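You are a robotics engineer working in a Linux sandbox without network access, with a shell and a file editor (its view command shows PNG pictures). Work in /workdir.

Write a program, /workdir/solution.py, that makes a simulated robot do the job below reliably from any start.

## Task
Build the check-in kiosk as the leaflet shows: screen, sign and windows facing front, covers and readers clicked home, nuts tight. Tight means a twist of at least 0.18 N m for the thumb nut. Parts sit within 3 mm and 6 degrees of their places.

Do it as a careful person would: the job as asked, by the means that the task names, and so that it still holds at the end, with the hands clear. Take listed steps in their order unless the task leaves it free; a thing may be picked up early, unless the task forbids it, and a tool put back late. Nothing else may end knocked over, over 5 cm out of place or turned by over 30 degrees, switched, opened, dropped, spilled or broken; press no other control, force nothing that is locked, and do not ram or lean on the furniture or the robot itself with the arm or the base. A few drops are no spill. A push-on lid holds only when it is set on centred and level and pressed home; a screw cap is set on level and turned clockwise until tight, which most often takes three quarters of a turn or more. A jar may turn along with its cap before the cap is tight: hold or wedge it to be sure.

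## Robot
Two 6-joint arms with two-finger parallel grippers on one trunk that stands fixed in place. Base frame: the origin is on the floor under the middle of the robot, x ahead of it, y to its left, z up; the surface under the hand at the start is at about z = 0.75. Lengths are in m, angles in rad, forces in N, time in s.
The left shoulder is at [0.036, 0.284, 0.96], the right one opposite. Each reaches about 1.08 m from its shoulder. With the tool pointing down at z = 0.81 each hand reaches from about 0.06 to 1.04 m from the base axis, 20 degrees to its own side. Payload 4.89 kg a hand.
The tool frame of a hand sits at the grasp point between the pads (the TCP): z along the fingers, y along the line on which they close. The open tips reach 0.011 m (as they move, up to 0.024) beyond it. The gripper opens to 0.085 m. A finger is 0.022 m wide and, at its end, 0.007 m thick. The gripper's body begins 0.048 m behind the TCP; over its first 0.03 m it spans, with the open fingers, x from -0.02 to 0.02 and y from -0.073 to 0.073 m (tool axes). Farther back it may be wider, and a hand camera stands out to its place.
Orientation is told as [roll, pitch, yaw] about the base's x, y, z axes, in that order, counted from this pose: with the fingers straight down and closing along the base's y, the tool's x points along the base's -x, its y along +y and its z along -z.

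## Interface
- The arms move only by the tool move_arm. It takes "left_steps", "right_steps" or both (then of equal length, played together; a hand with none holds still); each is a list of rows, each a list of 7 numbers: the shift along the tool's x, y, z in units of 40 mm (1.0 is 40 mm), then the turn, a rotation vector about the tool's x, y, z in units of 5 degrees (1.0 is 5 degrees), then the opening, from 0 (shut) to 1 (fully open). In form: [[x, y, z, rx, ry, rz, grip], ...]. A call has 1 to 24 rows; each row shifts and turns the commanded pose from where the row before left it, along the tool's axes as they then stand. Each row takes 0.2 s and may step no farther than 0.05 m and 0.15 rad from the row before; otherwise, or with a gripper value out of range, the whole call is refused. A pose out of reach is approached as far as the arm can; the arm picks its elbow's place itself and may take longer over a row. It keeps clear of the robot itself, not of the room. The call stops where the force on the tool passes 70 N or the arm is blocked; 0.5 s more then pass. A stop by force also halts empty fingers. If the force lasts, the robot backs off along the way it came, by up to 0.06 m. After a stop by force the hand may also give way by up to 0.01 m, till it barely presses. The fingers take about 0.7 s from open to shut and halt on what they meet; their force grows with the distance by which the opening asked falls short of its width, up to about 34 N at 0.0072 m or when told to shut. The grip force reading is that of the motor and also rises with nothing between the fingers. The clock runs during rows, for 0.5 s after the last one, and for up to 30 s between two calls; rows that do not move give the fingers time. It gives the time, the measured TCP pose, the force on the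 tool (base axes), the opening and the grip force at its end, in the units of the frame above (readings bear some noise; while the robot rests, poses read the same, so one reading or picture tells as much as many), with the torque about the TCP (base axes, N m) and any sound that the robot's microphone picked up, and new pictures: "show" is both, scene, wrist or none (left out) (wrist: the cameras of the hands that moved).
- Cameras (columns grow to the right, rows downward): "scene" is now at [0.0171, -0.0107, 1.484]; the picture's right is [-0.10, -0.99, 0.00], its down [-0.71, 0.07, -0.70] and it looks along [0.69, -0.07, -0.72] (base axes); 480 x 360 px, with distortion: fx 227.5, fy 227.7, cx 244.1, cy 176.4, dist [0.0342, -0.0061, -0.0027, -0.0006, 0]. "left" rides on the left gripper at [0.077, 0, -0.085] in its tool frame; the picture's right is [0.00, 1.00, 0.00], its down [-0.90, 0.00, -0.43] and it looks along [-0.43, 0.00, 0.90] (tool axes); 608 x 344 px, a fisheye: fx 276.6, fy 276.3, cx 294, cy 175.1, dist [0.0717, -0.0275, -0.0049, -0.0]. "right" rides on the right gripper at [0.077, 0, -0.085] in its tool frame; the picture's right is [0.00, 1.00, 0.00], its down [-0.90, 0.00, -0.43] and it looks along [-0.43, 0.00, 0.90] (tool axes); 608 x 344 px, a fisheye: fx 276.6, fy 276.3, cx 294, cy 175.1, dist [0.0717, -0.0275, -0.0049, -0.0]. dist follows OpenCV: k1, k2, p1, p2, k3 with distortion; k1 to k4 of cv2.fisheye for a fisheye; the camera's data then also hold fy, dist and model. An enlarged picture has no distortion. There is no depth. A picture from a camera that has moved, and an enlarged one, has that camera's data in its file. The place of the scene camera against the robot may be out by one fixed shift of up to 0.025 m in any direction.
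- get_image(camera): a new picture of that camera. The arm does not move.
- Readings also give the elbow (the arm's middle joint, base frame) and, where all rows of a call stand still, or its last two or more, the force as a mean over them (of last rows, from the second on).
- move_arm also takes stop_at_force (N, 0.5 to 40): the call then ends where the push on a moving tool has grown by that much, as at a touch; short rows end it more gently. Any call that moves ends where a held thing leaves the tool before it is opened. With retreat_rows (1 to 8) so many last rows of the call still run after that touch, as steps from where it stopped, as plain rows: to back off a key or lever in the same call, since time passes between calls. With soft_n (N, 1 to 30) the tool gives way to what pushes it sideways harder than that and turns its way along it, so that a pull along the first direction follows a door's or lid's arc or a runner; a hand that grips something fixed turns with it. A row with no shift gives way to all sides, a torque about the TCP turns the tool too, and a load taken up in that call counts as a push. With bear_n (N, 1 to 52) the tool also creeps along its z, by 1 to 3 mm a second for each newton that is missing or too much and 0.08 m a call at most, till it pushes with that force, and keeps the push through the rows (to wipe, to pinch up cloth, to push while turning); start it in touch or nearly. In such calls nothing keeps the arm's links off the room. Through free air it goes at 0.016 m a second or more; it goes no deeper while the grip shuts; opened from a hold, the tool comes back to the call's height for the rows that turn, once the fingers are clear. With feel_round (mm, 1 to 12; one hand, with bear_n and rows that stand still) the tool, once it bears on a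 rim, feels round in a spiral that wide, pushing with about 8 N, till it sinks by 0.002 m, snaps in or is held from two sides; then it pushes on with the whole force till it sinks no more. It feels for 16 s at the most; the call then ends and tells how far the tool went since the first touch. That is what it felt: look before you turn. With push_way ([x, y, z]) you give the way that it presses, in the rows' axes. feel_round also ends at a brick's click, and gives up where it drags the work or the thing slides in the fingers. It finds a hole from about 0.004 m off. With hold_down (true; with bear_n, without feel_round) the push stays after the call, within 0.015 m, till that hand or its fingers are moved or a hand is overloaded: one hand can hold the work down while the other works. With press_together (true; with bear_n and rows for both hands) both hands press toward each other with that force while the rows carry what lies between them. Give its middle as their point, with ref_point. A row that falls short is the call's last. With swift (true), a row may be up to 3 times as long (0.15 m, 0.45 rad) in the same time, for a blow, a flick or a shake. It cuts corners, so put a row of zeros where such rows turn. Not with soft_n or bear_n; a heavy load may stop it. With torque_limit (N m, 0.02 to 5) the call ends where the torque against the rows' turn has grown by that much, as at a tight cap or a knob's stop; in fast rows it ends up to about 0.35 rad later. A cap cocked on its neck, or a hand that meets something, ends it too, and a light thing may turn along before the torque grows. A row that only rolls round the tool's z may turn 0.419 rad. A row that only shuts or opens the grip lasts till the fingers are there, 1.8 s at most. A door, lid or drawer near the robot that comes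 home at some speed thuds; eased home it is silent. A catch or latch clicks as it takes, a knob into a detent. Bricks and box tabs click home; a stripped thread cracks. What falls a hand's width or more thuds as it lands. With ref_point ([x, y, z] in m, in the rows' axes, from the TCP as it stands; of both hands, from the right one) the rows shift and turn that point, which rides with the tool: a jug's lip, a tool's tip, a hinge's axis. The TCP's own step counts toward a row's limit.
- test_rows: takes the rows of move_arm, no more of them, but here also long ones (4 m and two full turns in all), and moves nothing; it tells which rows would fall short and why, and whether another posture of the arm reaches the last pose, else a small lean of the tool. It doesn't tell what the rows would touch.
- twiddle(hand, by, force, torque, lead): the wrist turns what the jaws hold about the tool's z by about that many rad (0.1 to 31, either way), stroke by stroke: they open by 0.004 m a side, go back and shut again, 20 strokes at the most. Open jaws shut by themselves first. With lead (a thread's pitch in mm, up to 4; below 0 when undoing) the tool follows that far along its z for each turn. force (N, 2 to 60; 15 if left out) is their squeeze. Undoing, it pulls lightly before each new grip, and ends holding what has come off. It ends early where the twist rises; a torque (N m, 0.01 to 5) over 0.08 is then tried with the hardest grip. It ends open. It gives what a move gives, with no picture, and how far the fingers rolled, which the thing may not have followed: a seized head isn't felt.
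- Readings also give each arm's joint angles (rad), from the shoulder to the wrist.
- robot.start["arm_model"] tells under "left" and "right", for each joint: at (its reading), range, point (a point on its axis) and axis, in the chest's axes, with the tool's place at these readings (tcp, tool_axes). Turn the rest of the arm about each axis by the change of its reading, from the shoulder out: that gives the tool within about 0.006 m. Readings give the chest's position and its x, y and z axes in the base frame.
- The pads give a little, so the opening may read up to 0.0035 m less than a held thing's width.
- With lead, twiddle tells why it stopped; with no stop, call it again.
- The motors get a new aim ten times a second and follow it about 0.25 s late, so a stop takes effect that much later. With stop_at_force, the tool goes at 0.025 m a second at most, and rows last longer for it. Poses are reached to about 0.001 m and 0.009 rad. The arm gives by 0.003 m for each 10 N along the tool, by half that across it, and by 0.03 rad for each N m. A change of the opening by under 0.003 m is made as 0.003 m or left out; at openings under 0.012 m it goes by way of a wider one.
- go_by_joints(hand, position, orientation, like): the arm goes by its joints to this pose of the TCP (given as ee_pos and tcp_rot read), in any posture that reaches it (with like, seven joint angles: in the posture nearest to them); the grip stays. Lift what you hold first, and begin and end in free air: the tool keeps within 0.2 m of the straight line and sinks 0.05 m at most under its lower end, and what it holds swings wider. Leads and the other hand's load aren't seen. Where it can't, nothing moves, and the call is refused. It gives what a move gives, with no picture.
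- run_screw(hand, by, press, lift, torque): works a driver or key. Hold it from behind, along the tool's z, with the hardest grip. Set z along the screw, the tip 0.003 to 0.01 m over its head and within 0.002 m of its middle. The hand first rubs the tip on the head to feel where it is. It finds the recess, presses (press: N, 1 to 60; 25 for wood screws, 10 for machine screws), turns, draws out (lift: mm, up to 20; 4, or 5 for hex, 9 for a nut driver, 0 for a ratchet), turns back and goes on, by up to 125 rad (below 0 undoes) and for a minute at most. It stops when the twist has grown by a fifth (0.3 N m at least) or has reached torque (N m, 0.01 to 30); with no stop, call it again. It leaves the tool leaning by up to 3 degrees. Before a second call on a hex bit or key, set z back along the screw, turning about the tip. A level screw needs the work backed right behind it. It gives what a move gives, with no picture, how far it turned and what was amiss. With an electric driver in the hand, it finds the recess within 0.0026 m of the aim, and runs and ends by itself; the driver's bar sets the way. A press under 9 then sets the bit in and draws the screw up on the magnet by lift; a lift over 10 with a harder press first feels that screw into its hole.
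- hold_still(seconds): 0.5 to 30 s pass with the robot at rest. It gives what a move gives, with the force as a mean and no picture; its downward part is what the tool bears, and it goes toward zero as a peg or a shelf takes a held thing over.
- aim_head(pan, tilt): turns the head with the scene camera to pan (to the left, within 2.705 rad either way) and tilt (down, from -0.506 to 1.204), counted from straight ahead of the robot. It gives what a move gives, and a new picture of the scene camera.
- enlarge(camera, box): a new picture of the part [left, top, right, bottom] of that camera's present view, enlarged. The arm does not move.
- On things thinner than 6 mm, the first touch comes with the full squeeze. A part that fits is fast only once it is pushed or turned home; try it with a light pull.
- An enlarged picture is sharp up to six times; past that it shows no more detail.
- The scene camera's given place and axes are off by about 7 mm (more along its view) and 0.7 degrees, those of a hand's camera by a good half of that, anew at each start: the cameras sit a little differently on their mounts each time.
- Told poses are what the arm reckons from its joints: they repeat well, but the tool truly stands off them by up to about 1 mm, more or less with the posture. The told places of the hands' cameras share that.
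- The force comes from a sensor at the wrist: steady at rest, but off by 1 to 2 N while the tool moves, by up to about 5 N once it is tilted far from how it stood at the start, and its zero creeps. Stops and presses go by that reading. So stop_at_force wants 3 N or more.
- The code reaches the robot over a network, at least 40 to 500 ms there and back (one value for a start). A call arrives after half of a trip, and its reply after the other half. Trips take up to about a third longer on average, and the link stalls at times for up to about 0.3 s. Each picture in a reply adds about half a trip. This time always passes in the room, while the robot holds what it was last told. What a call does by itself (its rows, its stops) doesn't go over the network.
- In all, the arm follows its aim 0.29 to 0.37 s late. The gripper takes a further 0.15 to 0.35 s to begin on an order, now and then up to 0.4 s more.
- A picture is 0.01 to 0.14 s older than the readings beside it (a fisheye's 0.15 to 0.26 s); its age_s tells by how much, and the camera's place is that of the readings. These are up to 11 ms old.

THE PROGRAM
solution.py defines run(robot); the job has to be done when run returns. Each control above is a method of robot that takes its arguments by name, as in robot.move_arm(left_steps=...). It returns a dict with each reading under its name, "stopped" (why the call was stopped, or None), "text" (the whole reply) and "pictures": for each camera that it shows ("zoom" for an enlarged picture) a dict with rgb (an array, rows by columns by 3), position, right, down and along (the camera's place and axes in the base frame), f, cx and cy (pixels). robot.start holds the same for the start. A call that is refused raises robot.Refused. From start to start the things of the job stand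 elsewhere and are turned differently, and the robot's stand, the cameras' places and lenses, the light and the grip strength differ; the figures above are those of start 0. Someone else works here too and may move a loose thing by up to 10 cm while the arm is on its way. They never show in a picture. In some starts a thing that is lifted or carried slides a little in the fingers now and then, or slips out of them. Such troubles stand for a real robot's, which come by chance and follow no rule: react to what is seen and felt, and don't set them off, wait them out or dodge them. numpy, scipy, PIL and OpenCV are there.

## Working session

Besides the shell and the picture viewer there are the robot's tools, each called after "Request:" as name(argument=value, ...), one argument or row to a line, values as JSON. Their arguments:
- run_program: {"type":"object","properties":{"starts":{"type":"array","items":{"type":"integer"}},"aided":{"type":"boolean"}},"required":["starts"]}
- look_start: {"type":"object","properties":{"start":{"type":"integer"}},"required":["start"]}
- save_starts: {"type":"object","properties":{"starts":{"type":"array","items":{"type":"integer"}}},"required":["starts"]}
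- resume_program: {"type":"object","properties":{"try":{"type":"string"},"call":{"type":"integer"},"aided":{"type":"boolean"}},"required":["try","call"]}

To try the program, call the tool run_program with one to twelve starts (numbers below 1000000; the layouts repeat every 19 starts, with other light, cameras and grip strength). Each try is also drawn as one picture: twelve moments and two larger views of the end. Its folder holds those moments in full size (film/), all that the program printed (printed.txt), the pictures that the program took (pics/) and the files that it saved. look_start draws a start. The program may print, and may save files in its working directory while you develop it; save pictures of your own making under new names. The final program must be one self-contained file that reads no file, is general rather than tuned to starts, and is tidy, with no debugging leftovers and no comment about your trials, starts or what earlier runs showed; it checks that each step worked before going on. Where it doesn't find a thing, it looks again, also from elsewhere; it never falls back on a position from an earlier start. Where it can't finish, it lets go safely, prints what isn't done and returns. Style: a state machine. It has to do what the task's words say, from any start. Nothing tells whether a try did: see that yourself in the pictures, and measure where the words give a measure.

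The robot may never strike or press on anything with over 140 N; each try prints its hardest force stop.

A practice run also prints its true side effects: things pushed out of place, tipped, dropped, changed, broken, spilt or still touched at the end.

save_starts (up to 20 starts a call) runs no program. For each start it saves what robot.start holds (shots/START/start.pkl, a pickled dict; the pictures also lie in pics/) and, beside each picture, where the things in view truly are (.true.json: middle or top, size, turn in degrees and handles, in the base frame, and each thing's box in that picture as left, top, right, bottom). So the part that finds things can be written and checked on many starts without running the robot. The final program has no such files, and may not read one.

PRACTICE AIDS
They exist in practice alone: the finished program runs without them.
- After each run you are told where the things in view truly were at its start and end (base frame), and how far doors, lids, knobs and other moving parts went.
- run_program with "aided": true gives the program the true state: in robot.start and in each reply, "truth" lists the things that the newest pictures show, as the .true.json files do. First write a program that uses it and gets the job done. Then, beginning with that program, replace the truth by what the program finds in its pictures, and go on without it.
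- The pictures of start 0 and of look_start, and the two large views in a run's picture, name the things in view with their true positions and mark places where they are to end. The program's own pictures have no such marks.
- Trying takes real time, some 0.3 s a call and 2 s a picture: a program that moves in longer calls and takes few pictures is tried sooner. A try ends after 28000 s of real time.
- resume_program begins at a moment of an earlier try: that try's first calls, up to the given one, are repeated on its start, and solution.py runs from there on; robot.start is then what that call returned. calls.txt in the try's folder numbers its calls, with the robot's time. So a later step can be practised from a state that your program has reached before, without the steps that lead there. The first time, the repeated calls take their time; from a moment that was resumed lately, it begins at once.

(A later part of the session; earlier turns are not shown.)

```bash
cd /workdir && cat src/g_task.py
```

```text
# ---------------------------------------------------------------- the state machine

SURVEY_HEIGHT = 1.07
SURVEY_COLUMNS = {"right": (-0.64, -0.47, -0.3, -0.13), "left": (0.55, 0.38, 0.21, 0.04)}
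SEARCH_RADII = (0.24, 0.36, 2.0, 2.0)
VISITS = 16
NUT_TORQUE = 0.28


class State(enum.Enum):
    SURVEY = enum.auto()
    CALIBRATE = enum.auto()
    NEXT = enum.auto()
    SEARCH = enum.auto()
    LOOK = enum.auto()
    PLAN = enum.auto()
    APPROACH = enum.auto()
    GRASP = enum.auto()
    CARRY = enum.auto()
    LAY_DOWN = enum.auto()
    FIND_BASE = enum.auto()
    ALIGN = enum.auto()
    ENTER = enum.auto()
    PRESS = enum.auto()
    BACK_OUT = enum.auto()
    TIGHTEN = enum.auto()
    RELEASE = enum.auto()
    CHECK = enum.auto()
    FINISH = enum.auto()
    GIVE_UP = enum.auto()
    DONE = enum.auto()


class Job:
    """Each state is the method of the same name: it does its work and gives the next state."""

    def __init__(self, robot):
        right, left = self.arms = Arm(robot, "right"), Arm(robot, "left")
        right.other, left.other = left, right
        self.bench = Bench()
        self.views = []
        self.place = self.thing = self.move = self.arm = self.held = self.lost_at = None
        self.final = self.home = False
        self.misses = self.misfits = 0
        self.visits = collections.Counter()

    def step(self, state):
        self.visits[state] += 1
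        if self.visits[state] > (3 if state is State.SURVEY else VISITS):
            return State.GIVE_UP
        if self.held is not None and not self.holding():
            self.thing.pose, self.held = self.arm.tool @ self.held, None
            return State.GIVE_UP if state is State.GIVE_UP else State.SEARCH
        return getattr(self, state.name.lower())()

    # ---- moving and looking

    def holding(self):
        return self.arm.width > self.move.width - min(5 * MM, self.move.width / 2)

    def load(self, arm):
        """The solids of what this hand holds, in its tool's frame."""
        return self.thing.kind.shape.solids.at(self.held) if arm is self.arm and self.held is not None else Boxes()

    def obstacles(self, arm):
        """What this hand has to keep clear of."""
        if self.held is None:
            return self.bench.obstacles()
        return self.bench.obstacles(self.thing) + self.load(arm.other).at(arm.other.tool)

    def travel(self, arm, goal):
        """Takes the hand, with what it holds, to the goal by a free way."""
        load = self.load(arm)
        corners = plan_path(arm, goal, self.obstacles(arm), load)
        return corners is not None and not arm.go(*corners, step=0.03 if len(load) else 0.045)["stopped"]

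    def parked(self, arm):
        return gap(arm.tool, arm.parked)[0] < 0.01

    def park(self, arm):
        return self.parked(arm) or self.travel(arm, arm.parked)

    def take_up(self, arm, target, sides, obstacles):
        """Takes the camera to the first of these sides of the target that it can get to."""
        for T in itertools.islice(viewpoints(arm, target, sides, obstacles), 8):
            if self.travel(arm, T):
                arm.open(FULL_OPEN)
                return True
        return False

    def watch(self, arm, target, radius, side):
        """A view of the target from about that side, in a list that is empty where there is no way to it."""
        obstacles = self.obstacles(arm)
        arrived = self.take_up(arm, target, open_sides(arm, target, radius, side, obstacles), obstacles)
        return [arm.look(target, radius)] if arrived else []

    def sweep(self, arms, middle=Z, radius=np.inf):
        """Views of the table from above, all over or round one spot."""
        views = []
        for arm in arms:
            spots = [(x, y) for i, y in enumerate(SURVEY_COLUMNS[arm.side])
                     for x in (0.52, 0.65, 0.78, 0.9)[::(-1) ** i]]
            for spot in spots:
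                if norm(spot - middle[:2] - (0.04, 0)) < radius:
                    T = pose((*spot, SURVEY_HEIGHT), FINGERS_DOWN)
                    while not arm.reaches(T):
                        T = shifted(T, 0.01 * unit((arm.shoulder - T[:3, 3]) * (1, 1, 0)))
                    if self.park(arm.other) and self.travel(arm, T):
                        arm.open(FULL_OPEN)
                        views.append(arm.look(apply(arm.tool, (0.03, 0, 0.3)), 0.23))
        return views

    # ---- finding things

    def survey(self):
        for arm in self.arms:
            arm.go(shifted(arm.tool, Z * (SURVEY_HEIGHT + 0.03 - arm.tool[2, 3])))
        self.views = self.sweep(self.arms)
        return State.CALIBRATE

    def calibrate(self):
        bench, found = self.bench, []
        for arm in self.arms[::-1]:
            own = [view for view in self.views if view.camera is arm.camera]
            relief = Relief(own, (0.4, -0.35), (1.0, 0.3))
            base = relief.search(BASE, [BASE.resting(np.eye(3))], 1)[0][1]
            self.park(arm.other)
            views = []
            for yaw, lean, distance in ((0, 0.25, 0.38), (0, 0.7, 0.36), (1.4, 0.65, 0.38), (1.6, 0.1, 0.31),
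                                        (-1.6, 0.1, 0.36), (-1.4, 0.65, 0.36), (2.5 * arm.mirror[1], 0.3, 0.32)):
                nearer = unit((arm.shoulder - base[:3, 3]) * (1, 1, 0)) * 0.02
                poses = (arm.aim(base[:3, 3] + k * nearer, distance, yaw, lean, 0.25) for k in range(8))
                T = next(filter(arm.reaches, poses), None)
                if T is not None and not arm.go(T, rest=3)["stopped"]:
                    views.append(arm.look(base[:3, 3], 0.16))
            arm.go(shifted(arm.tool, Z * max(SURVEY_HEIGHT - arm.tool[2, 3], 0.01)))
            bench.base = calibrate(arm.camera, views, base)
            found.append(agreement(BASE.shape, bench.base, views)[0])
        if min(found) < 0.55:
            for arm in self.arms:
                arm.camera = Camera()
            bench.base = None
            return State.SURVEY
        relief = Relief(self.views, *WORK_AREA)
        bench.spot_leaflet(relief)
        bench.spot_parts(relief)
        bench.spot_boards(self.views)
        return State.NEXT

    def next(self):
        self.visits.clear()
        self.bench.mirages.clear()
        self.place = next((place for place in LEAFLET_STEPS if place not in self.bench.fitted), None)
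        if self.place is None:
            return State.FINISH
        self.move = self.lost_at = None
        self.home, self.misses = False, 0
        goal = apply(self.bench.base, self.place.pose[:3, 3])
        things = [thing for thing in self.bench.loose if thing.kind is self.place.kind]
        return self.choose(min(things, key=lambda thing: norm(thing.middle - goal), default=None))

    def choose(self, thing):
        self.thing = thing
        if thing is None:
            return State.SEARCH
        self.arm = min(self.arms, key=lambda arm: norm(arm.shoulder - thing.middle))
        return State.LOOK

    def search(self):
        bench, kind = self.bench, self.place.kind
        if self.thing is not None:
            bench.loose.remove(self.thing)
            self.lost_at = self.thing.middle if self.misses == 0 else self.lost_at
        if self.misses == len(SEARCH_RADII):
            return State.GIVE_UP
        middle, radius = (Z, 2.0) if self.lost_at is None else (self.lost_at, SEARCH_RADII[self.misses])
        self.misses += 1
        views = self.sweep(sorted(self.arms, key=self.parked), middle, radius)
        low, high = (np.clip(middle[:2] + way * radius, *WORK_AREA) for way in (-1, 1))
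        found = bench.spot(kind, kind.falls(), Relief(views, low, high, bench.obstacles()), spare=3)
        bench.loose += found
        return self.choose(found[0] if found else None)

    def look(self):
        arm, thing, kind = self.arm, self.thing, self.thing.kind
        self.park(arm.other)
        others = self.bench.obstacles(thing)
        radius = norm(kind.shape.size) / 2 + 0.025
        toward = unit((arm.shoulder - thing.middle) * (1, 1, 0))
        views = []
        for turn in (-1.2, 1.2):
            views += self.watch(arm, thing.middle, radius, rot(Z * turn) @ toward + 1.4 * Z)
        T = settle(kind, thing.pose, views, others)
        if likelihood(kind, T, views, others) < SEEN:
            self.bench.mirages += [thing] * (self.misses > 0)
            return State.SEARCH
        tried = [-Z]
        for guess in T @ np.array(kind.alike) if kind.face else ():
            normal = guess[:3, :3] @ kind.face[1]
            if max(np.dot(tried, normal)) < 0.7 and print_contrast(kind, guess, views, others) is None:
                if facing(kind, T, views, others)[1]:
                    break
                tried.append(normal)
                views += self.watch(arm, thing.middle, radius, normal + 0.8 * Z)
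        thing.pose = settle(kind, facing(kind, T, views, others)[0], views, others)
        self.views, self.misses = views, 0
        return self.accept() if self.home and self.in_place() else State.PLAN

    def find_base(self):
        bench = self.bench
        arm = self.arm.other
        views = [view for turn in (-1, 0, 1) for view in self.watch(
            arm, bench.base[:3, 3], 0.3, rot(Z * turn) @ unit((arm.shoulder - bench.base[:3, 3]) * (1, 1, 0)) + 1.4 * Z)]
        T = hunt(bench.kiosk, around(bench.base, bench.base[:3, 3], (X, Y, Z), (112, 112, 30), (4, 4, 2)), views, 2)
        T = fit(bench.kiosk, T, views, (5, 4, 3, 2, 1.5, 1), weight=ON_TOP)
        if agreement(bench.kiosk, T, views)[0] > agreement(bench.kiosk, bench.base, views)[0]:
            bench.base = T
        self.park(arm)
        return State.CARRY

    # ---- picking up and carrying

    def plan(self):
        self.move, self.final = plan_move(self.bench, self.thing, self.place, (self.arm, self.arm.other))
        if self.move is None:
            return State.LOOK if self.visits[State.PLAN] < 3 else State.GIVE_UP
        if self.move.arm is not self.arm:
            self.arm = self.move.arm
            return State.LOOK
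        return State.APPROACH

    def above_pick(self):
        return shifted(self.move.pick, way_up(self.move.pick) * self.move.start.rise)

    def approach(self):
        arm, thing, move = self.arm, self.thing, self.move
        shape, others = thing.kind.shape, self.bench.obstacles(thing)
        if not self.travel(arm, self.above_pick()):
            return State.LOOK
        arm.open(move.width + move.start.opening)
        views = [arm.look(thing.middle, norm(shape.size) / 2 + 0.015)]
        T = settle(thing.kind, thing.pose, self.views + views, others)
        if agreement(shape, T, views, others)[0] < 0.3:
            return State.LOOK
        move.pick = T @ inv(thing.pose) @ move.pick
        thing.pose = T
        return State.GRASP

    def grasp(self):
        arm, thing, move = self.arm, self.thing, self.move
        above = self.above_pick()
        arm.go(above, rest=0)
        if not arm.go(move.pick, step=0.005, stop_at_force=6)["stopped"]:
            arm.open(0)
            if abs(arm.width - move.width + 1.5 * MM) < 3.5 * MM:
                self.held, self.misfits, self.home = inv(move.pick) @ thing.pose, 0, False
                stuck = arm.go(above, step=0.008, stop_at_force=15)["stopped"]
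                if stuck and self.holding() and self.final and gap(arm.tool, self.target(0))[0] < self.place.depth:
                    return State.TIGHTEN if thing.kind is NUT else State.PRESS
                if not self.holding() or (not stuck and arm.width < move.width + 1.2 * MM):
                    return State.CARRY
                arm.go(move.pick, step=0.004, stop_at_force=4)
                self.held = None
            arm.open(move.width + move.start.opening)
        arm.go(above, step=0.01)
        return State.LOOK

    def target(self, height):
        """The tool pose that holds the part so high above where the move ends."""
        goal = self.bench.base @ self.place.pose if self.final else self.move.end.pose
        kind = self.thing.kind
        if kind.round:
            planned = self.move.put @ self.held
            upright = Z if planned[:3, 2] @ goal[:3, 2] > 0 else -Z
            axes = rot(swing(planned[:3, 2], goal[:3, :3] @ upright)) @ planned[:3, :3]
            T = pose(apply(goal, kind.shape.mid) - axes @ kind.shape.mid, axes) @ inv(self.held)
        else:
            T = min(goal @ kind.same @ inv(self.held), key=lambda T: gap(T, self.move.put)[1])
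        return shifted(T, Z * height)

    def carry(self):
        if not (self.park(self.arm.other) and self.travel(self.arm, self.target(self.move.end.rise))):
            return State.CARRY
        return State.ALIGN if self.final else State.LAY_DOWN

    def follow(self, views):
        """Updates how the part sits between the pads."""
        tool = self.arm.tool
        self.held = inv(tool) @ slide(self.thing.kind.shape, tool @ self.held, tool, views,
                                      self.bench.obstacles(self.thing))

    def lay_down(self):
        arm, shape = self.arm, self.thing.kind.shape
        self.follow([arm.look(apply(arm.tool @ self.held, shape.mid), norm(shape.size) / 2 + 0.015)])
        arm.go(self.target(0.008), step=0.005, stop_at_force=4)
        if self.holding():
            arm.go(self.target(-0.006), step=0.0008, stop_at_force=3)
        if not self.holding():
            return State.LAY_DOWN
        self.let_go()
        return State.LOOK

    def let_go(self):
        arm, move = self.arm, self.move
        self.thing.pose, self.held = arm.tool @ self.held, None
        arm.open(max(move.width + move.end.opening, 0.014))
        arm.go(shifted(arm.tool, way_up(arm.tool) * min(move.end.rise, 0.06)), step=0.008)

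    # ---- fitting

    def height(self):
        """How far above its seat the part is."""
        return self.arm.tool[2, 3] - self.target(0)[2, 3]

    def down(self):
        return [float(v) for v in -self.arm.tool[2, :3]]

    def second_view(self, target, screens):
        """The other hand's view, set right by the kiosk in it, in a list that is empty where that hand is away."""
        bench, helper = self.bench, self.arm.other
        if self.parked(helper):
            return []
        view = helper.look(target, norm(self.thing.kind.shape.size) / 2 + 0.05)
        seen = fit(bench.kiosk, bench.base, [view], (3, 2, 1.5, 1, 1), screens, belief((2, 2, 2, 0.3, 0.3, 0.3)))
        view.tool = bench.base @ inv(seen) @ view.tool
        return [view]

    def align(self):
        arm, bench, place, shape = self.arm, self.bench, self.place, self.thing.kind.shape
        if self.parked(arm.other):
            T, obstacles = arm.tool @ self.held, self.obstacles(arm.other)
            sides = telling_sides(shape, T, arm.tool, bench.obstacles(self.thing) + arm.body())
            self.take_up(arm.other, apply(T, shape.mid) - 0.02 * Z, sides, obstacles + arm.body(self.target(0)))
        for above, radius, spread in ((25 * MM, 0.14, (3, 3, 1, 0.1, 0.1, 2)),
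                                      (12 * MM, norm(shape.size[:2]) / 2 + 0.03, (1, 1, 0.2, 0.05, 0.05, 0.2))):
            if arm.go(self.target(place.depth + above), step=0.01)["stopped"] or not self.holding():
                return State.BACK_OUT
            entry = apply(bench.base @ place.pose, (place.depth + above) * Z)
            view, load = arm.look(entry, radius), self.load(arm).at(arm.tool)
            bench.base = fit(bench.kiosk, bench.base, [view], (3, 2, 1.5, 1, 1), load, belief(spread))
            if agreement(bench.kiosk, bench.base, [view], load)[0] < 0.3:
                return State.FIND_BASE
            self.follow([view] + self.second_view((entry + apply(arm.tool @ self.held, shape.mid)) / 2, load))
        arm.go(self.target(place.depth + 4 * MM), step=0.004)
        return State.ENTER

    def feel(self):
        self.arm.play([self.arm.tool] * 2, bear_n=8, feel_round=3, push_way=self.down())

    def enter(self):
        arm, place = self.arm, self.place
        free, arm.heard = arm.force, ""
        arm.go(self.target(place.depth - 3.5 * MM), step=0.001)
        if arm.force[2] - free[2] > 3.5 and self.holding():
            self.feel()
        if self.height() > place.depth - 2 * MM:
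            return State.BACK_OUT
        return State.TIGHTEN if place.kind is NUT else State.PRESS

    def press(self):
        arm, place = self.arm, self.place
        if self.height() > 4 * MM:
            arm.go(shifted(arm.tool, -Z * (self.height() - 2 * MM)), step=0.004, rest=0, stop_at_force=8)
        for push in (place.push, place.push + 14):
            if not self.holding():
                break
            arm.play([arm.tool] * 8, bear_n=push, push_way=self.down())
            self.home = "snap" in arm.heard if place.clicks else self.height() < 2.5 * MM
            if self.home:
                return State.RELEASE
        return State.BACK_OUT

    def back_out(self):
        """Draws a part that does not go in up again, to try anew or to grip it anew."""
        arm, move = self.arm, self.move
        arm.go(shifted(arm.tool, Z * 3 * MM), step=0.002)
        free = shifted(arm.tool, Z * max(move.end.rise - self.height(), 0))
        if arm.go(free, step=0.005, stop_at_force=12)["stopped"] and self.holding():
            arm.play([arm.tool] * 8, bear_n=self.place.push, push_way=self.down())
            self.home = self.place.kind is not NUT
            return State.RELEASE
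        self.misfits += 1
        if self.misfits < 3:
            return State.ALIGN
        move.end, move.put, self.final = move.start, move.pick, False
        return State.CARRY

    def tighten(self):
        arm, move = self.arm, self.move
        height = self.height()
        self.thing.pose, self.held = arm.tool @ self.held, inv(move.put) @ move.end.pose
        far, turn = gap(arm.tool, self.target(height))
        if far > 1.2 * MM or turn > 0.025:
            arm.open(move.width + 0.01)
            arm.go(self.target(height), step=0.002)
            arm.open(0)
        for _ in range(5):
            reason = arm.call("twiddle", hand=arm.side, by=31, force=20, torque=NUT_TORQUE, lead=1)["stopped"]
            if reason:
                break
        self.home = "torque" in (reason or "")
        self.let_go()
        return State.CHECK

    def release(self):
        self.let_go()
        return State.CHECK

    def in_place(self):
        kind, goal = self.place.kind, self.bench.base @ self.place.pose
        T = self.thing.pose
        turn = (min(angle(T[:3, 2], (goal @ S)[:3, 2]) for S in kind.same) if kind.round
                else min(gap(T, goal @ S)[1] for S in kind.same))
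        return norm(self.thing.middle - apply(goal, kind.shape.mid)) < 2.5 * MM and turn < np.radians(4.5)

    def check(self):
        arm, bench, place, thing = self.arm, self.bench, self.place, self.thing
        shape = place.kind.shape
        views = [arm.look(thing.middle, max(norm(shape.size) / 2 + 0.03, 0.07))]
        bench.base = fit(bench.kiosk, bench.base, views, (2, 1.5, 1, 1), thing.boxes,
                         belief((1, 1, 0.3, 0.05, 0.05, 0.3)))
        views += self.second_view(thing.middle, thing.boxes)
        self.park(arm.other)
        goal, others = bench.base @ place.pose, bench.obstacles(thing)
        poses = around(goal, goal[:3, 3], (Z, goal[:3, 0], Y), (25, 12, 0), (1, 1, 1))
        guesses = (0.08, goal), (0, hunt(shape, poses, views, 0.5, others))
        fits = [(bonus, fit(shape, T, views, (2, 1.5, 1, 1), others, belief((1, 1, 3, 1, 1, 2))))
                for bonus, T in guesses]
        thing.pose = max(fits, key=lambda entry: entry[0] + agreement(shape, entry[1], views, others)[0])[1]
        seen = agreement(shape, thing.pose, views, others)[0] > SEEN
        return self.accept() if self.home and seen and self.in_place() else State.LOOK

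    def accept(self):
        self.bench.loose.remove(self.thing)
        self.bench.add_fitted(self.place)
        return State.NEXT

    def finish(self):
        for arm in self.arms:
            self.park(arm)
        return State.DONE

    def give_up(self):
        if self.held is not None:
            self.move.end, self.move.put, self.final = self.move.start, self.move.pick, False
            self.carry()
            self.lay_down()
        print("Not done:", ", ".join(place.kind.name for place in LEAFLET_STEPS if place not in self.bench.fitted))
        return State.FINISH


def run(robot):
    job, state = Job(robot), State.SURVEY
    while state is not State.DONE:
        state = job.step(state)
```

```bash
cd /workdir && cat dev/dbg.py dev.sh build.sh dev/ld.py dev/sub.py show.py; ls dev runs
```

```text
# ---- development harness
import pickle, os, time, io, sys, traceback
np.set_printoptions(precision=3, suppress=True, linewidth=220)
G = globals()
def log(*a):
    print(*a, file=open('log.txt', 'a'))
def _ids():
    ids = {id(v): ('g', k) for k, v in G.items() if isinstance(v, (Kind,)) or (isinstance(v, type) and v.__module__ == __name__)}
    ids.update({id(p): ('p', i) for i, p in enumerate(LEAFLET_STEPS)})
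    ids.update({id(b[0]): ('b', i) for i, b in enumerate(BOARDS)})
    ids.update({id(s): ('s', s.name) for s in State})
    return ids
def dump(obj, f):
    ids = _ids()
    class P(pickle.Pickler):
        def persistent_id(self, o):
            if isinstance(o, Proxy): return ('r', 0)
            if isinstance(o, View): return ('v', o.file, o.camera.side)
            return ids.get(id(o))
    P(open(f, 'wb')).dump(obj)
def load(f, robot=None):
    pend = []
    class U(pickle.Unpickler):
        def persistent_load(self, k):
            if k[0] == 'v':
                v = loadview(k[1]); pend.append((v, k[2])); return v
            return {'g': lambda: G[k[1]], 'p': lambda: LEAFLET_STEPS[k[1]], 'b': lambda: BOARDS[k[1]][0], 's': lambda: State.__members__.get(k[1], State.DONE), 'r': lambda: robot}[k[0]]()
    job, state = U(open(f, 'rb')).load()
    for v, side in pend: v.camera = [a for a in job.arms if a.side == side][0].camera
    return job, state
def loadview(f):
    d = pickle.load(open(f, 'rb')); c = Camera(); c.mount, c.plate, c.side = d['mount'], d['plate'], d['side']
    d['rgb'] = cv2.imdecode(d['png'], 1)
    v = View(d, d['tool'], c, Boxes(*d['fingers'])); v.file = f; v.truth = d.get('truth'); return v
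class Proxy:
    def __init__(s, robot, n=0): s.r, s.n, s.start, s.truth, s.t, s.state = robot, n, robot.start, None, 0, None; s.Refused = robot.Refused
    def __getattr__(s, name):
        def f(**k):
            r = getattr(s.r, name)(**k); s.n += 1; s.truth = r.get('truth') or s.truth; s.t = r.get('t', s.t)
            open('texts.txt', 'a').write('#%d %s %s\n%s\n' % (s.n, name, {a: (b if 'steps' not in a else len(b)) for a, b in k.items()}, r['text']))
            if name != 'enlarge':
                side = k.get('hand') or ('left' if 'left_steps' in k else 'right')
                if s.state in VERBOSE or r['stopped'] or r.get('heard'):
                    h = job_.height() * 1e3 if job_.held is not None and job_.move is not None and s.state not in ('GRASP','CARRY') else np.nan
                    log('    #%d %s %s h=%.1f F=%s M=%s w=%.1f %s %s' % (s.n, name[:4], ','.join('%s=%s' % (a, b) for a, b in k.items() if a in ('stop_at_force', 'bear_n', 'feel_round', 'soft_n', 'by')),
                          h + (r[side + '_ee_pos'][2] - [a for a in job_.arms if a.side == side][0].tool[2, 3]) * 1e3, np.round(r[side + '_ft_force'], 1), np.round(r[side + '_moment'], 2), r[side + '_grip_width'] * 1e3, str(r['stopped'] or '').replace('stopped in row ', '').replace('the force on the tool changed by as much as was asked; the commanded pose now lies on the row', 'TOUCH')[:60], r.get('heard') or ''))
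            return r
        return f
_look = Arm.look
def look_(self, *a, **k):
    v = _look(self, *a, **k); os.makedirs('vw', exist_ok=True); v.file = os.path.abspath('vw/%d.pkl' % self.robot.n); self.camera.side = self.side
    pickle.dump(dict(png=cv2.imencode('.png', v.rgb)[1], f=v.f, cx=v.centre[0] + .5, cy=v.centre[1] + .5, tool=v.tool, mount=self.camera.mount, plate=self.camera.plate, side=self.side,
                     fingers=(v.fingers.mid, v.fingers.half, v.fingers.axes), truth=self.robot.truth), open(v.file, 'wb'))
    audit(self, v)
    return v
TRUE = {'power pack': 'power pack', 'ballast block': 'ballast block', 'post': 'frame post', 'sill': 'tablet sill', 'tablet': 'check-in tablet', 'rail': 'frame rail', 'sign': 'header sign', 'orange reader': 'ticket scanner', 'blue reader': 'card reader'}
seen_at = {}; events = []
def audit(arm, v, held=False):
    truth = arm.robot.truth or []; job = job_
    if held:
        T = v.tool @ job.held; m = apply(T, job.thing.kind.shape.mid); ts = [t for t in truth if t['name'] == TRUE.get(job.thing.kind.name, job.thing.kind.name)]
        if ts:
            t = min(ts, key=lambda t: norm(m - t['centre'])); e = (t['centre'] - m) @ v.tool[:3, :3] * 1e3; tilt = np.degrees(np.arccos(np.clip(T[2, 2], -1, 1)))
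            if norm(e) > 2.5 or abs(tilt - t['tilt']) % 176 > 3.6:
                events.append('%d OFF %s %s tilt %d/%d' % (arm.robot.n, job.thing.kind.name, e.round(1), tilt, t['tilt'])); log('    ' + events[-1])
    for t in truth:
        name = t['name']
        if job.thing is not None and name == TRUE.get(job.thing.kind.name, job.thing.kind.name) and (arm.robot.state not in ('LOOK', 'APPROACH') or job.visits[State.GRASP]): seen_at.setdefault(name, []).append(t['centre']); continue
        if name in seen_at and min(norm(np.subtract(t['centre'], c)) for c in seen_at[name]) > .004 and len(seen_at[name]) > (name in ('ballast block', 'frame post', 'thumb nut') or 'board' in name):
            events.append('%d MOVED %s %s from %s' % (arm.robot.n, name, t['centre'], seen_at[name][-1])); log('    ' + events[-1])
        if t['centre'] not in seen_at.setdefault(name, []): seen_at[name].append(t['centre'])
Arm.look = look_
def d6(A, B):
    return '%s %s' % (np.round((B[:3, 3] - A[:3, 3]) * 1e3, 1), np.round(np.degrees(rotvec(B[:3, :3] @ A[:3, :3].T)), 1))
_follow = Job.follow
def follow_(self, views):
    was = self.held; _follow(self, views); sh = self.thing.kind.shape; o = self.bench.obstacles(self.thing); M = pose(sh.mid); tool = self.arm.tool
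    log('    follow', ' '.join('%.2f>%.2f/%d' % (agreement(sh, tool @ was, [v], o)[0], *agreement(sh, tool @ self.held, [v], o)) for v in views), d6(was @ M, self.held @ M),
        'kiosk', ' '.join('%.2f/%d' % agreement(self.bench.kiosk, self.bench.base, [v], self.load(self.arm).at(tool)) for v in views))
    audit(self.arm, views[0], True)
Job.follow = follow_
_in_place = Job.in_place
def in_place_(self):
    r = _in_place(self); M = pose(self.thing.kind.shape.mid); goal = self.bench.base @ self.place.pose
    log('    in_place', r, d6(min(goal @ self.thing.kind.same, key=lambda T: gap(T, self.thing.pose)[1]) @ M, self.thing.pose @ M)); return r
Job.in_place = in_place_
def run(robot):
    try: run_(robot)
    except Exception: print('CRASH', ''.join(traceback.format_exc().splitlines(True)[-7:])[-700:])
def run_(robot):
    global job_
    os.makedirs('st', exist_ok=True)
    if RESUME:
        proxy = Proxy(robot, RESUME[1]); job, state = load('/workdir/runs/%s/st/%d.pkl' % RESUME[:2], proxy)
        if len(RESUME) > 2: state = State[RESUME[2]]
    else:
        proxy = Proxy(robot); job, state = Job(proxy), State.SURVEY
    for o, k, v in ((job, 'lost_at', None), (job, 'home', False), (job, 'misses', 0), (job, 'misfits', 0), (job.bench, 'mirages', []), (job.arms[0], 'heard', ''), (job.arms[1], 'heard', '')): o.__dict__.setdefault(k, v)
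    job_ = job; t0 = time.time(); c0 = time.process_time(); trail = []
    while state is not State.DONE:
        if not os.path.exists('st/%d.pkl' % proxy.n): dump((job, state), 'st/%d.pkl' % proxy.n)
        if state is State.NEXT and len(job.bench.fitted) >= UNTIL: break
        proxy.state = state.name; n = proxy.n; held, base = job.held, job.bench.base; thing = job.thing; was = thing.pose if thing else None
        new = job.step(state); note = ''
        if state is State.NEXT and job.place: note = '==== %s t=%d real=%d cpu=%d' % (job.place.kind.name, proxy.t, time.time() - t0, time.process_time() - c0)
        if state is State.PLAN and job.move: note = '%s cost %.1f w %d tilt %d %d final %s' % (job.move.arm.side, job.move.cost, job.move.width * 1e3, *[np.degrees(angle(T[:3, 2], -Z)) for T in (job.move.pick, job.move.put)], job.final)
        if state in (State.LOOK, State.APPROACH) and thing and new is not State.SEARCH: note = d6(shifted(was, was[:3, :3] @ thing.kind.shape.mid), shifted(thing.pose, thing.pose[:3, :3] @ thing.kind.shape.mid))
        if state is State.SEARCH and job.thing: note = 'found %s up %s' % (job.thing.middle.round(3), job.thing.pose[2, :3])
        if base is not None and job.bench.base is not None and base is not job.bench.base: note += ' base ' + d6(base, job.bench.base)
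        log('%d %s %s' % (n, state.name, note)); trail.append(state.name[:2] if state is not State.NEXT else '\n%d %s' % (n, job.place.kind.name if job.place else ''))
        state = new
    usual = ('LO PL AP GR CA AL EN PR RE CH ', 'LO PL AP GR CA AL EN TI CH ', 'LO PL AP GR CA LA LO PL AP GR CA AL EN PR RE CH ')
    print([x for x in ' '.join(trail).split('\n') if x[x.find('LO'):].replace('LO PL LO', 'LO') not in usual][1:])
    print(events[:12])
    print('END t=%d real=%d cpu=%d' % (proxy.t, time.time() - t0, time.process_time() - c0))
RESUME = None; UNTIL = 99; VERBOSE = ('ENTER', 'PRESS', 'TIGHTEN')
cd /workdir; cat src/*.py dev/dbg.py > solution.py; echo "$1" >> solution.py; python -m py_compile solution.py
cat /workdir/src/*.py > /workdir/solution.py
exec(open('/workdir/dev/lib.py').read());exec(open('/workdir/dev/dbg.py').read())
def R_(run): return glob.glob('/workdir/runs/%03d_*'%int(run))[0] if str(run).isdigit() else '/workdir/runs/'+run
def S_(run,n):
    ns=sorted(int(os.path.basename(f)[:-4]) for f in glob.glob(R_(run)+'/st/*.pkl'));return load(R_(run)+'/st/%d.pkl'%min([k for k in ns if k>=n] or [ns[-1]]))
def V_(run,a,b):
    ns=sorted(int(os.path.basename(f)[:-4]) for f in glob.glob(R_(run)+'/vw/*.pkl'));return [loadview(R_(run)+'/vw/%d.pkl'%n) for n in ns if a<=n<=b]
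def show(run,a,b,size=500,cols=3,plain=False,gain=1.5):
    ims=[]
    for v in V_(run,a,b):
        n=int(os.path.basename(v.file)[:-4]);job,st=S_(run,n);items=[]
        if job.thing is not None: items.append((job.thing.kind.shape,v.tool@job.held if job.held is not None else job.thing.pose))
        if job.bench.base is not None: items.append((job.bench.kiosk,job.bench.base))
        im=draw(v,[] if plain else items,gain,size);cv2.putText(im,str(n),(5,15),0,.5,(255,255,0));ims.append(im)
    save('a',ims,min(cols,len(ims)))
NAMES={PACK:'power pack',BLOCK:'ballast block',POST:'frame post',SILL:'tablet sill',TABLET:'check-in tablet',RAIL:'frame rail',SIGN:'header sign',ROLL:'label roll',HOLDER:'stylus holder',STYLUS:'stylus',COVER:'ballast cover',NUT:'thumb nut'}
def err(kind,T,truth):
    m=apply(T,kind.shape.mid);ts=[t for t in truth or [] if t['name']==NAMES.get(kind)];tilt=np.degrees(np.arccos(np.abs(T[2,:3]).max()))
    if not ts: return 'tilt %.1f'%tilt
    t=min(ts,key=lambda t:norm(m-t['centre']));return '%s tilt %.1f/%d yaw %.1f'%(((m-t['centre'])*1e3).round(1),tilt,t['tilt'],(np.degrees(heading(T))-t['yaw']+45)%90-45)
def states(run,name):
    ns=sorted(int(os.path.basename(f)[:-4]) for f in glob.glob(R_(run)+'/st/*.pkl'));L=[l.split() for l in open(R_(run)+('/log.txt' if os.path.exists(R_(run)+'/log.txt') else '/printed.txt')) if l[0].isdigit()]
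    return [(int(a[0]),int(b[0])) for a,b in zip(L,L[1:]) if a[1]==name]
def sub(p,*pairs):
    p='/workdir/'+p;s=open(p).read()
    for a,b in zip(pairs[::2],pairs[1::2]):
        assert a in s,(p,a);s=s.replace(a,b)
    open(p,'w').write(s)
def between(p,a,b,new):
    p='/workdir/'+p;s=open(p).read();i=s.index(a);j=s.index(b,i) if b else len(s);open(p,'w').write(s[:i]+new+s[j:])
exec(open('/workdir/dev/ld.py').read())
a=sys.argv[1:];show(a[0],int(a[1]),int(a[2]),*map(int,a[3:]))
dev:
dbg.py
e1.py
e2.py
e3.py
e4.py
exp_lib.py
ld.py
lib.py
m1.py
m2.py
m3.py
meas.py
models0.py
mounts1.pkl
sub.py
t1.py
t2.py
t3.py
t4.py
tools.py
x.py

runs:
002_start0
003_start1
004_start1
005_start1
006_start1
006_start15
008_start0
008_start1
008_start11
008_start12
008_start15
008_start16
008_start18
008_start2
008_start3
008_start4
008_start7
008_start9
009_start1
010_start1
011_start1
012_start1
013_start1
014_start1
015_start1
016_start1
017_start1
018_start1
019_start0
019_start2
019_start3
019_start7
020_start2
021_start11
021_start12
021_start15
021_start16
021_start18
021_start4
021_start5
021_start6
021_start8
021_start9
```

```bash
cd /workdir && cat dev/lib.py | head -60; tail -5 runs/021_start15/log.txt; grep '====' runs/021_start15/log.txt; ls runs/021_start5 runs/021_start4; ls runs/021_start5/st; tail -3 runs/021_start5/calls.txt; tail -3 runs/021_start8/calls.txt
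```

```text
import sys,pickle,glob,os,time; sys.path.insert(0,'/workdir/dev')
from tools import save,ortho
from collections import defaultdict
for f in sorted(glob.glob('/workdir/src/*.py')): exec(compile(open(f).read(),f,'exec'))
np.set_printoptions(precision=3,suppress=True,linewidth=200)
def draw(v,items,gain=1.3,size=None):
    im=np.clip(v.rgb*float(gain),0,255).astype('u1')
    for k,(shape,T) in enumerate(items):
        pts,_,_=shape.outline(apply(inv(T),v.pose[:3,3]));P=apply(T,pts);P=P[v.shows(P)]
        for u in v.project(P)[0]: cv2.circle(im,tuple(np.round(u*8).astype(int)),9,[(0,255,0),(255,0,255),(0,255,255)][k%3],-1,cv2.LINE_AA,3)
    return im if size is None else cv2.resize(im,(size,size),interpolation=cv2.INTER_AREA)
def drawboxes(im,v,B,col=(255,255,0)):
    C=B.corners().reshape(-1,8,3)
    for c in C:
        u=v.project(c)[0]
        for i in range(8):
            for b in(1,2,4):
                if not i&b: cv2.line(im,tuple(np.round(u[i]).astype(int)),tuple(np.round(u[i|b]).astype(int)),col,1,cv2.LINE_AA)
    return im
def loadviews(f):
    d=pickle.load(open(f,'rb'));M={'left':Camera(),'right':Camera()};V=defaultdict(list)
    for p in d['views']:
        fb=finger_boxes(p['w']);fb.half+=.002
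        v=View(p,p['tool'],M[p['side']],fb.at(p['tool']));v.p=p;v.side=p['side'];V[p['tag']].append(v)
    return V,M,d['truth']
def loadall(st):
    V,M,truth=loadviews(f'runs/008_start{st}/pics.pkl');cal=pickle.load(open(f'runs/008_start{st}/cal.pkl','rb'))
    for s in M: M[s].mount,M[s].plate,B=cal[s]
    return V,M,truth,loadbench(st)
KINDS={k.name:k for k in LOOSE_KINDS+tuple(b[0] for b in BOARDS)}
def loadbench(st):
    d=pickle.load(open(f'runs/008_start{st}/bench.pkl','rb'));b=Bench();b.base=d['base'];b.fixtures=Boxes(*d['fix'])
    b.loose=[Thing(KINDS[n],T) for n,T in d['loose']];b.boards=[Thing(KINDS[n],T) for n,T in d['boards']]
    return b
def crop(v,p,r,size=150,items=()):
    u,d=v.project(p[None]);k=size/(2*r*v.f/d[0]);A=np.array([[k,0,size/2-k*u[0,0]],[0,k,size/2-k*u[0,1]]])
    im=cv2.warpAffine(np.clip(v.rgb*1.3,0,255).astype('u1'),A,(size,size),flags=cv2.INTER_CUBIC if k>1 else cv2.INTER_LINEAR)
    for j,(shape,T) in enumerate(items):
        pts,_,_=shape.outline(apply(inv(T),v.pose[:3,3]));P=apply(T,pts);P=P[v.shows(P)]
        for q in v.project(P)[0]: cv2.circle(im,tuple(np.round((A[:,:2]@q+A[:,2])*8).astype(int)),7,[(0,255,0),(255,0,255)][j%2],-1,cv2.LINE_AA,3)
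    return im
def face(v,T,y,ex,ez,res=.25,grid=10):
    gx,gz=np.meshgrid(np.arange(ex[0],ex[1],res),np.arange(ez[1],ez[0],-res));P=apply(T,np.stack([gx,0*gx+y,gz],-1)*MM);u,_=v.project(P)
    im=cv2.remap(np.clip(v.rgb*1.6,0,255).astype('u1'),u[...,0].astype('f4'),u[...,1].astype('f4'),cv2.INTER_CUBIC)
    for x in range(-200,200,grid):
        k=int((x-ex[0])/res)
        if 0<=k<im.shape[1]: im[::4,k]=(255,255,0)
        k=int((ez[1]-x)/res)
        if 0<=k<im.shape[0]: im[k,::4]=(255,255,0);cv2.putText(im,str(x),(0,k),0,.35,(255,255,0))
    return im
def dims(shape,items,reaches=(2,1.5,1.5,1,1),fix=(),weight=None):
    """items: [(T, views, others)] ; fits each pose and the shared face places"""
    import copy;shape=copy.deepcopy(shape)
    c,al,n1,n2,r,ow=shape._columns();corner=c+(n1+n2)*r[:,None];keys={};cols=np.full((len(c),3),-1);dirs=np.tile(np.eye(3),(len(c),1,1))
    for i in range(len(c)):
        mark=(n1[i]==n2[i]).all() and n1[i].any()
        rod=not n1[i].any() or np.abs(al[i]).max()<0.9999 or (np.abs(n2[i]).max()<0.9999)
        if rod: continue
        for k in range(3):
            if abs(al[i,k])<0.01: cols[i,k]=keys.setdefault((int(ow[i]),'m' if mark else 'b','xyz'[k],round(corner[i,k]*1e3,2)),len(keys))
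768 RELEASE 
    in_place True [ 0.6 -0.2  1.1] [ 0.2  0.9 -0. ]
770 CHECK  base [-0.1  0.2  0. ] [-0.  0.  0.]
773 NEXT 
773 FINISH 
100 NEXT ==== power pack t=251 real=778 cpu=127
131 NEXT ==== ballast block t=359 real=828 cpu=130
160 NEXT ==== ballast block t=427 real=867 cpu=134
190 NEXT ==== ballast cover t=502 real=910 cpu=137
226 NEXT ==== post t=598 real=961 cpu=141
256 NEXT ==== post t=695 real=1017 cpu=147
287 NEXT ==== sill t=777 real=1065 cpu=152
319 NEXT ==== tablet t=864 real=1109 cpu=156
352 NEXT ==== rail t=955 real=1161 cpu=161
386 NEXT ==== thumb nut t=1046 real=1210 cpu=168
418 NEXT ==== thumb nut t=1293 real=1368 cpu=170
449 NEXT ==== sign t=1547 real=1540 cpu=173
479 NEXT ==== stylus holder t=1624 real=1586 cpu=177
512 NEXT ==== label roll t=1715 real=1651 cpu=181
542 NEXT ==== orange reader t=1788 real=1702 cpu=184
611 NEXT ==== blue reader t=1980 real=1820 cpu=201
643 NEXT ==== printer cover t=2062 real=1874 cpu=206
743 NEXT ==== stylus t=2332 real=2057 cpu=243
runs/021_start4:
log.txt
pics
printed.txt
solution.py
st
texts.txt
vw

runs/021_start5:
calls.txt
film
film.png
log.txt
pics
printed.txt
solution.py
st
texts.txt
vw
0.pkl
68.pkl
100 159.7 s move_arm
101 160.0 s enlarge
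102 162.1 s move_arm
100 138.4 s move_arm
101 138.4 s enlarge
102 140.3 s move_arm
```

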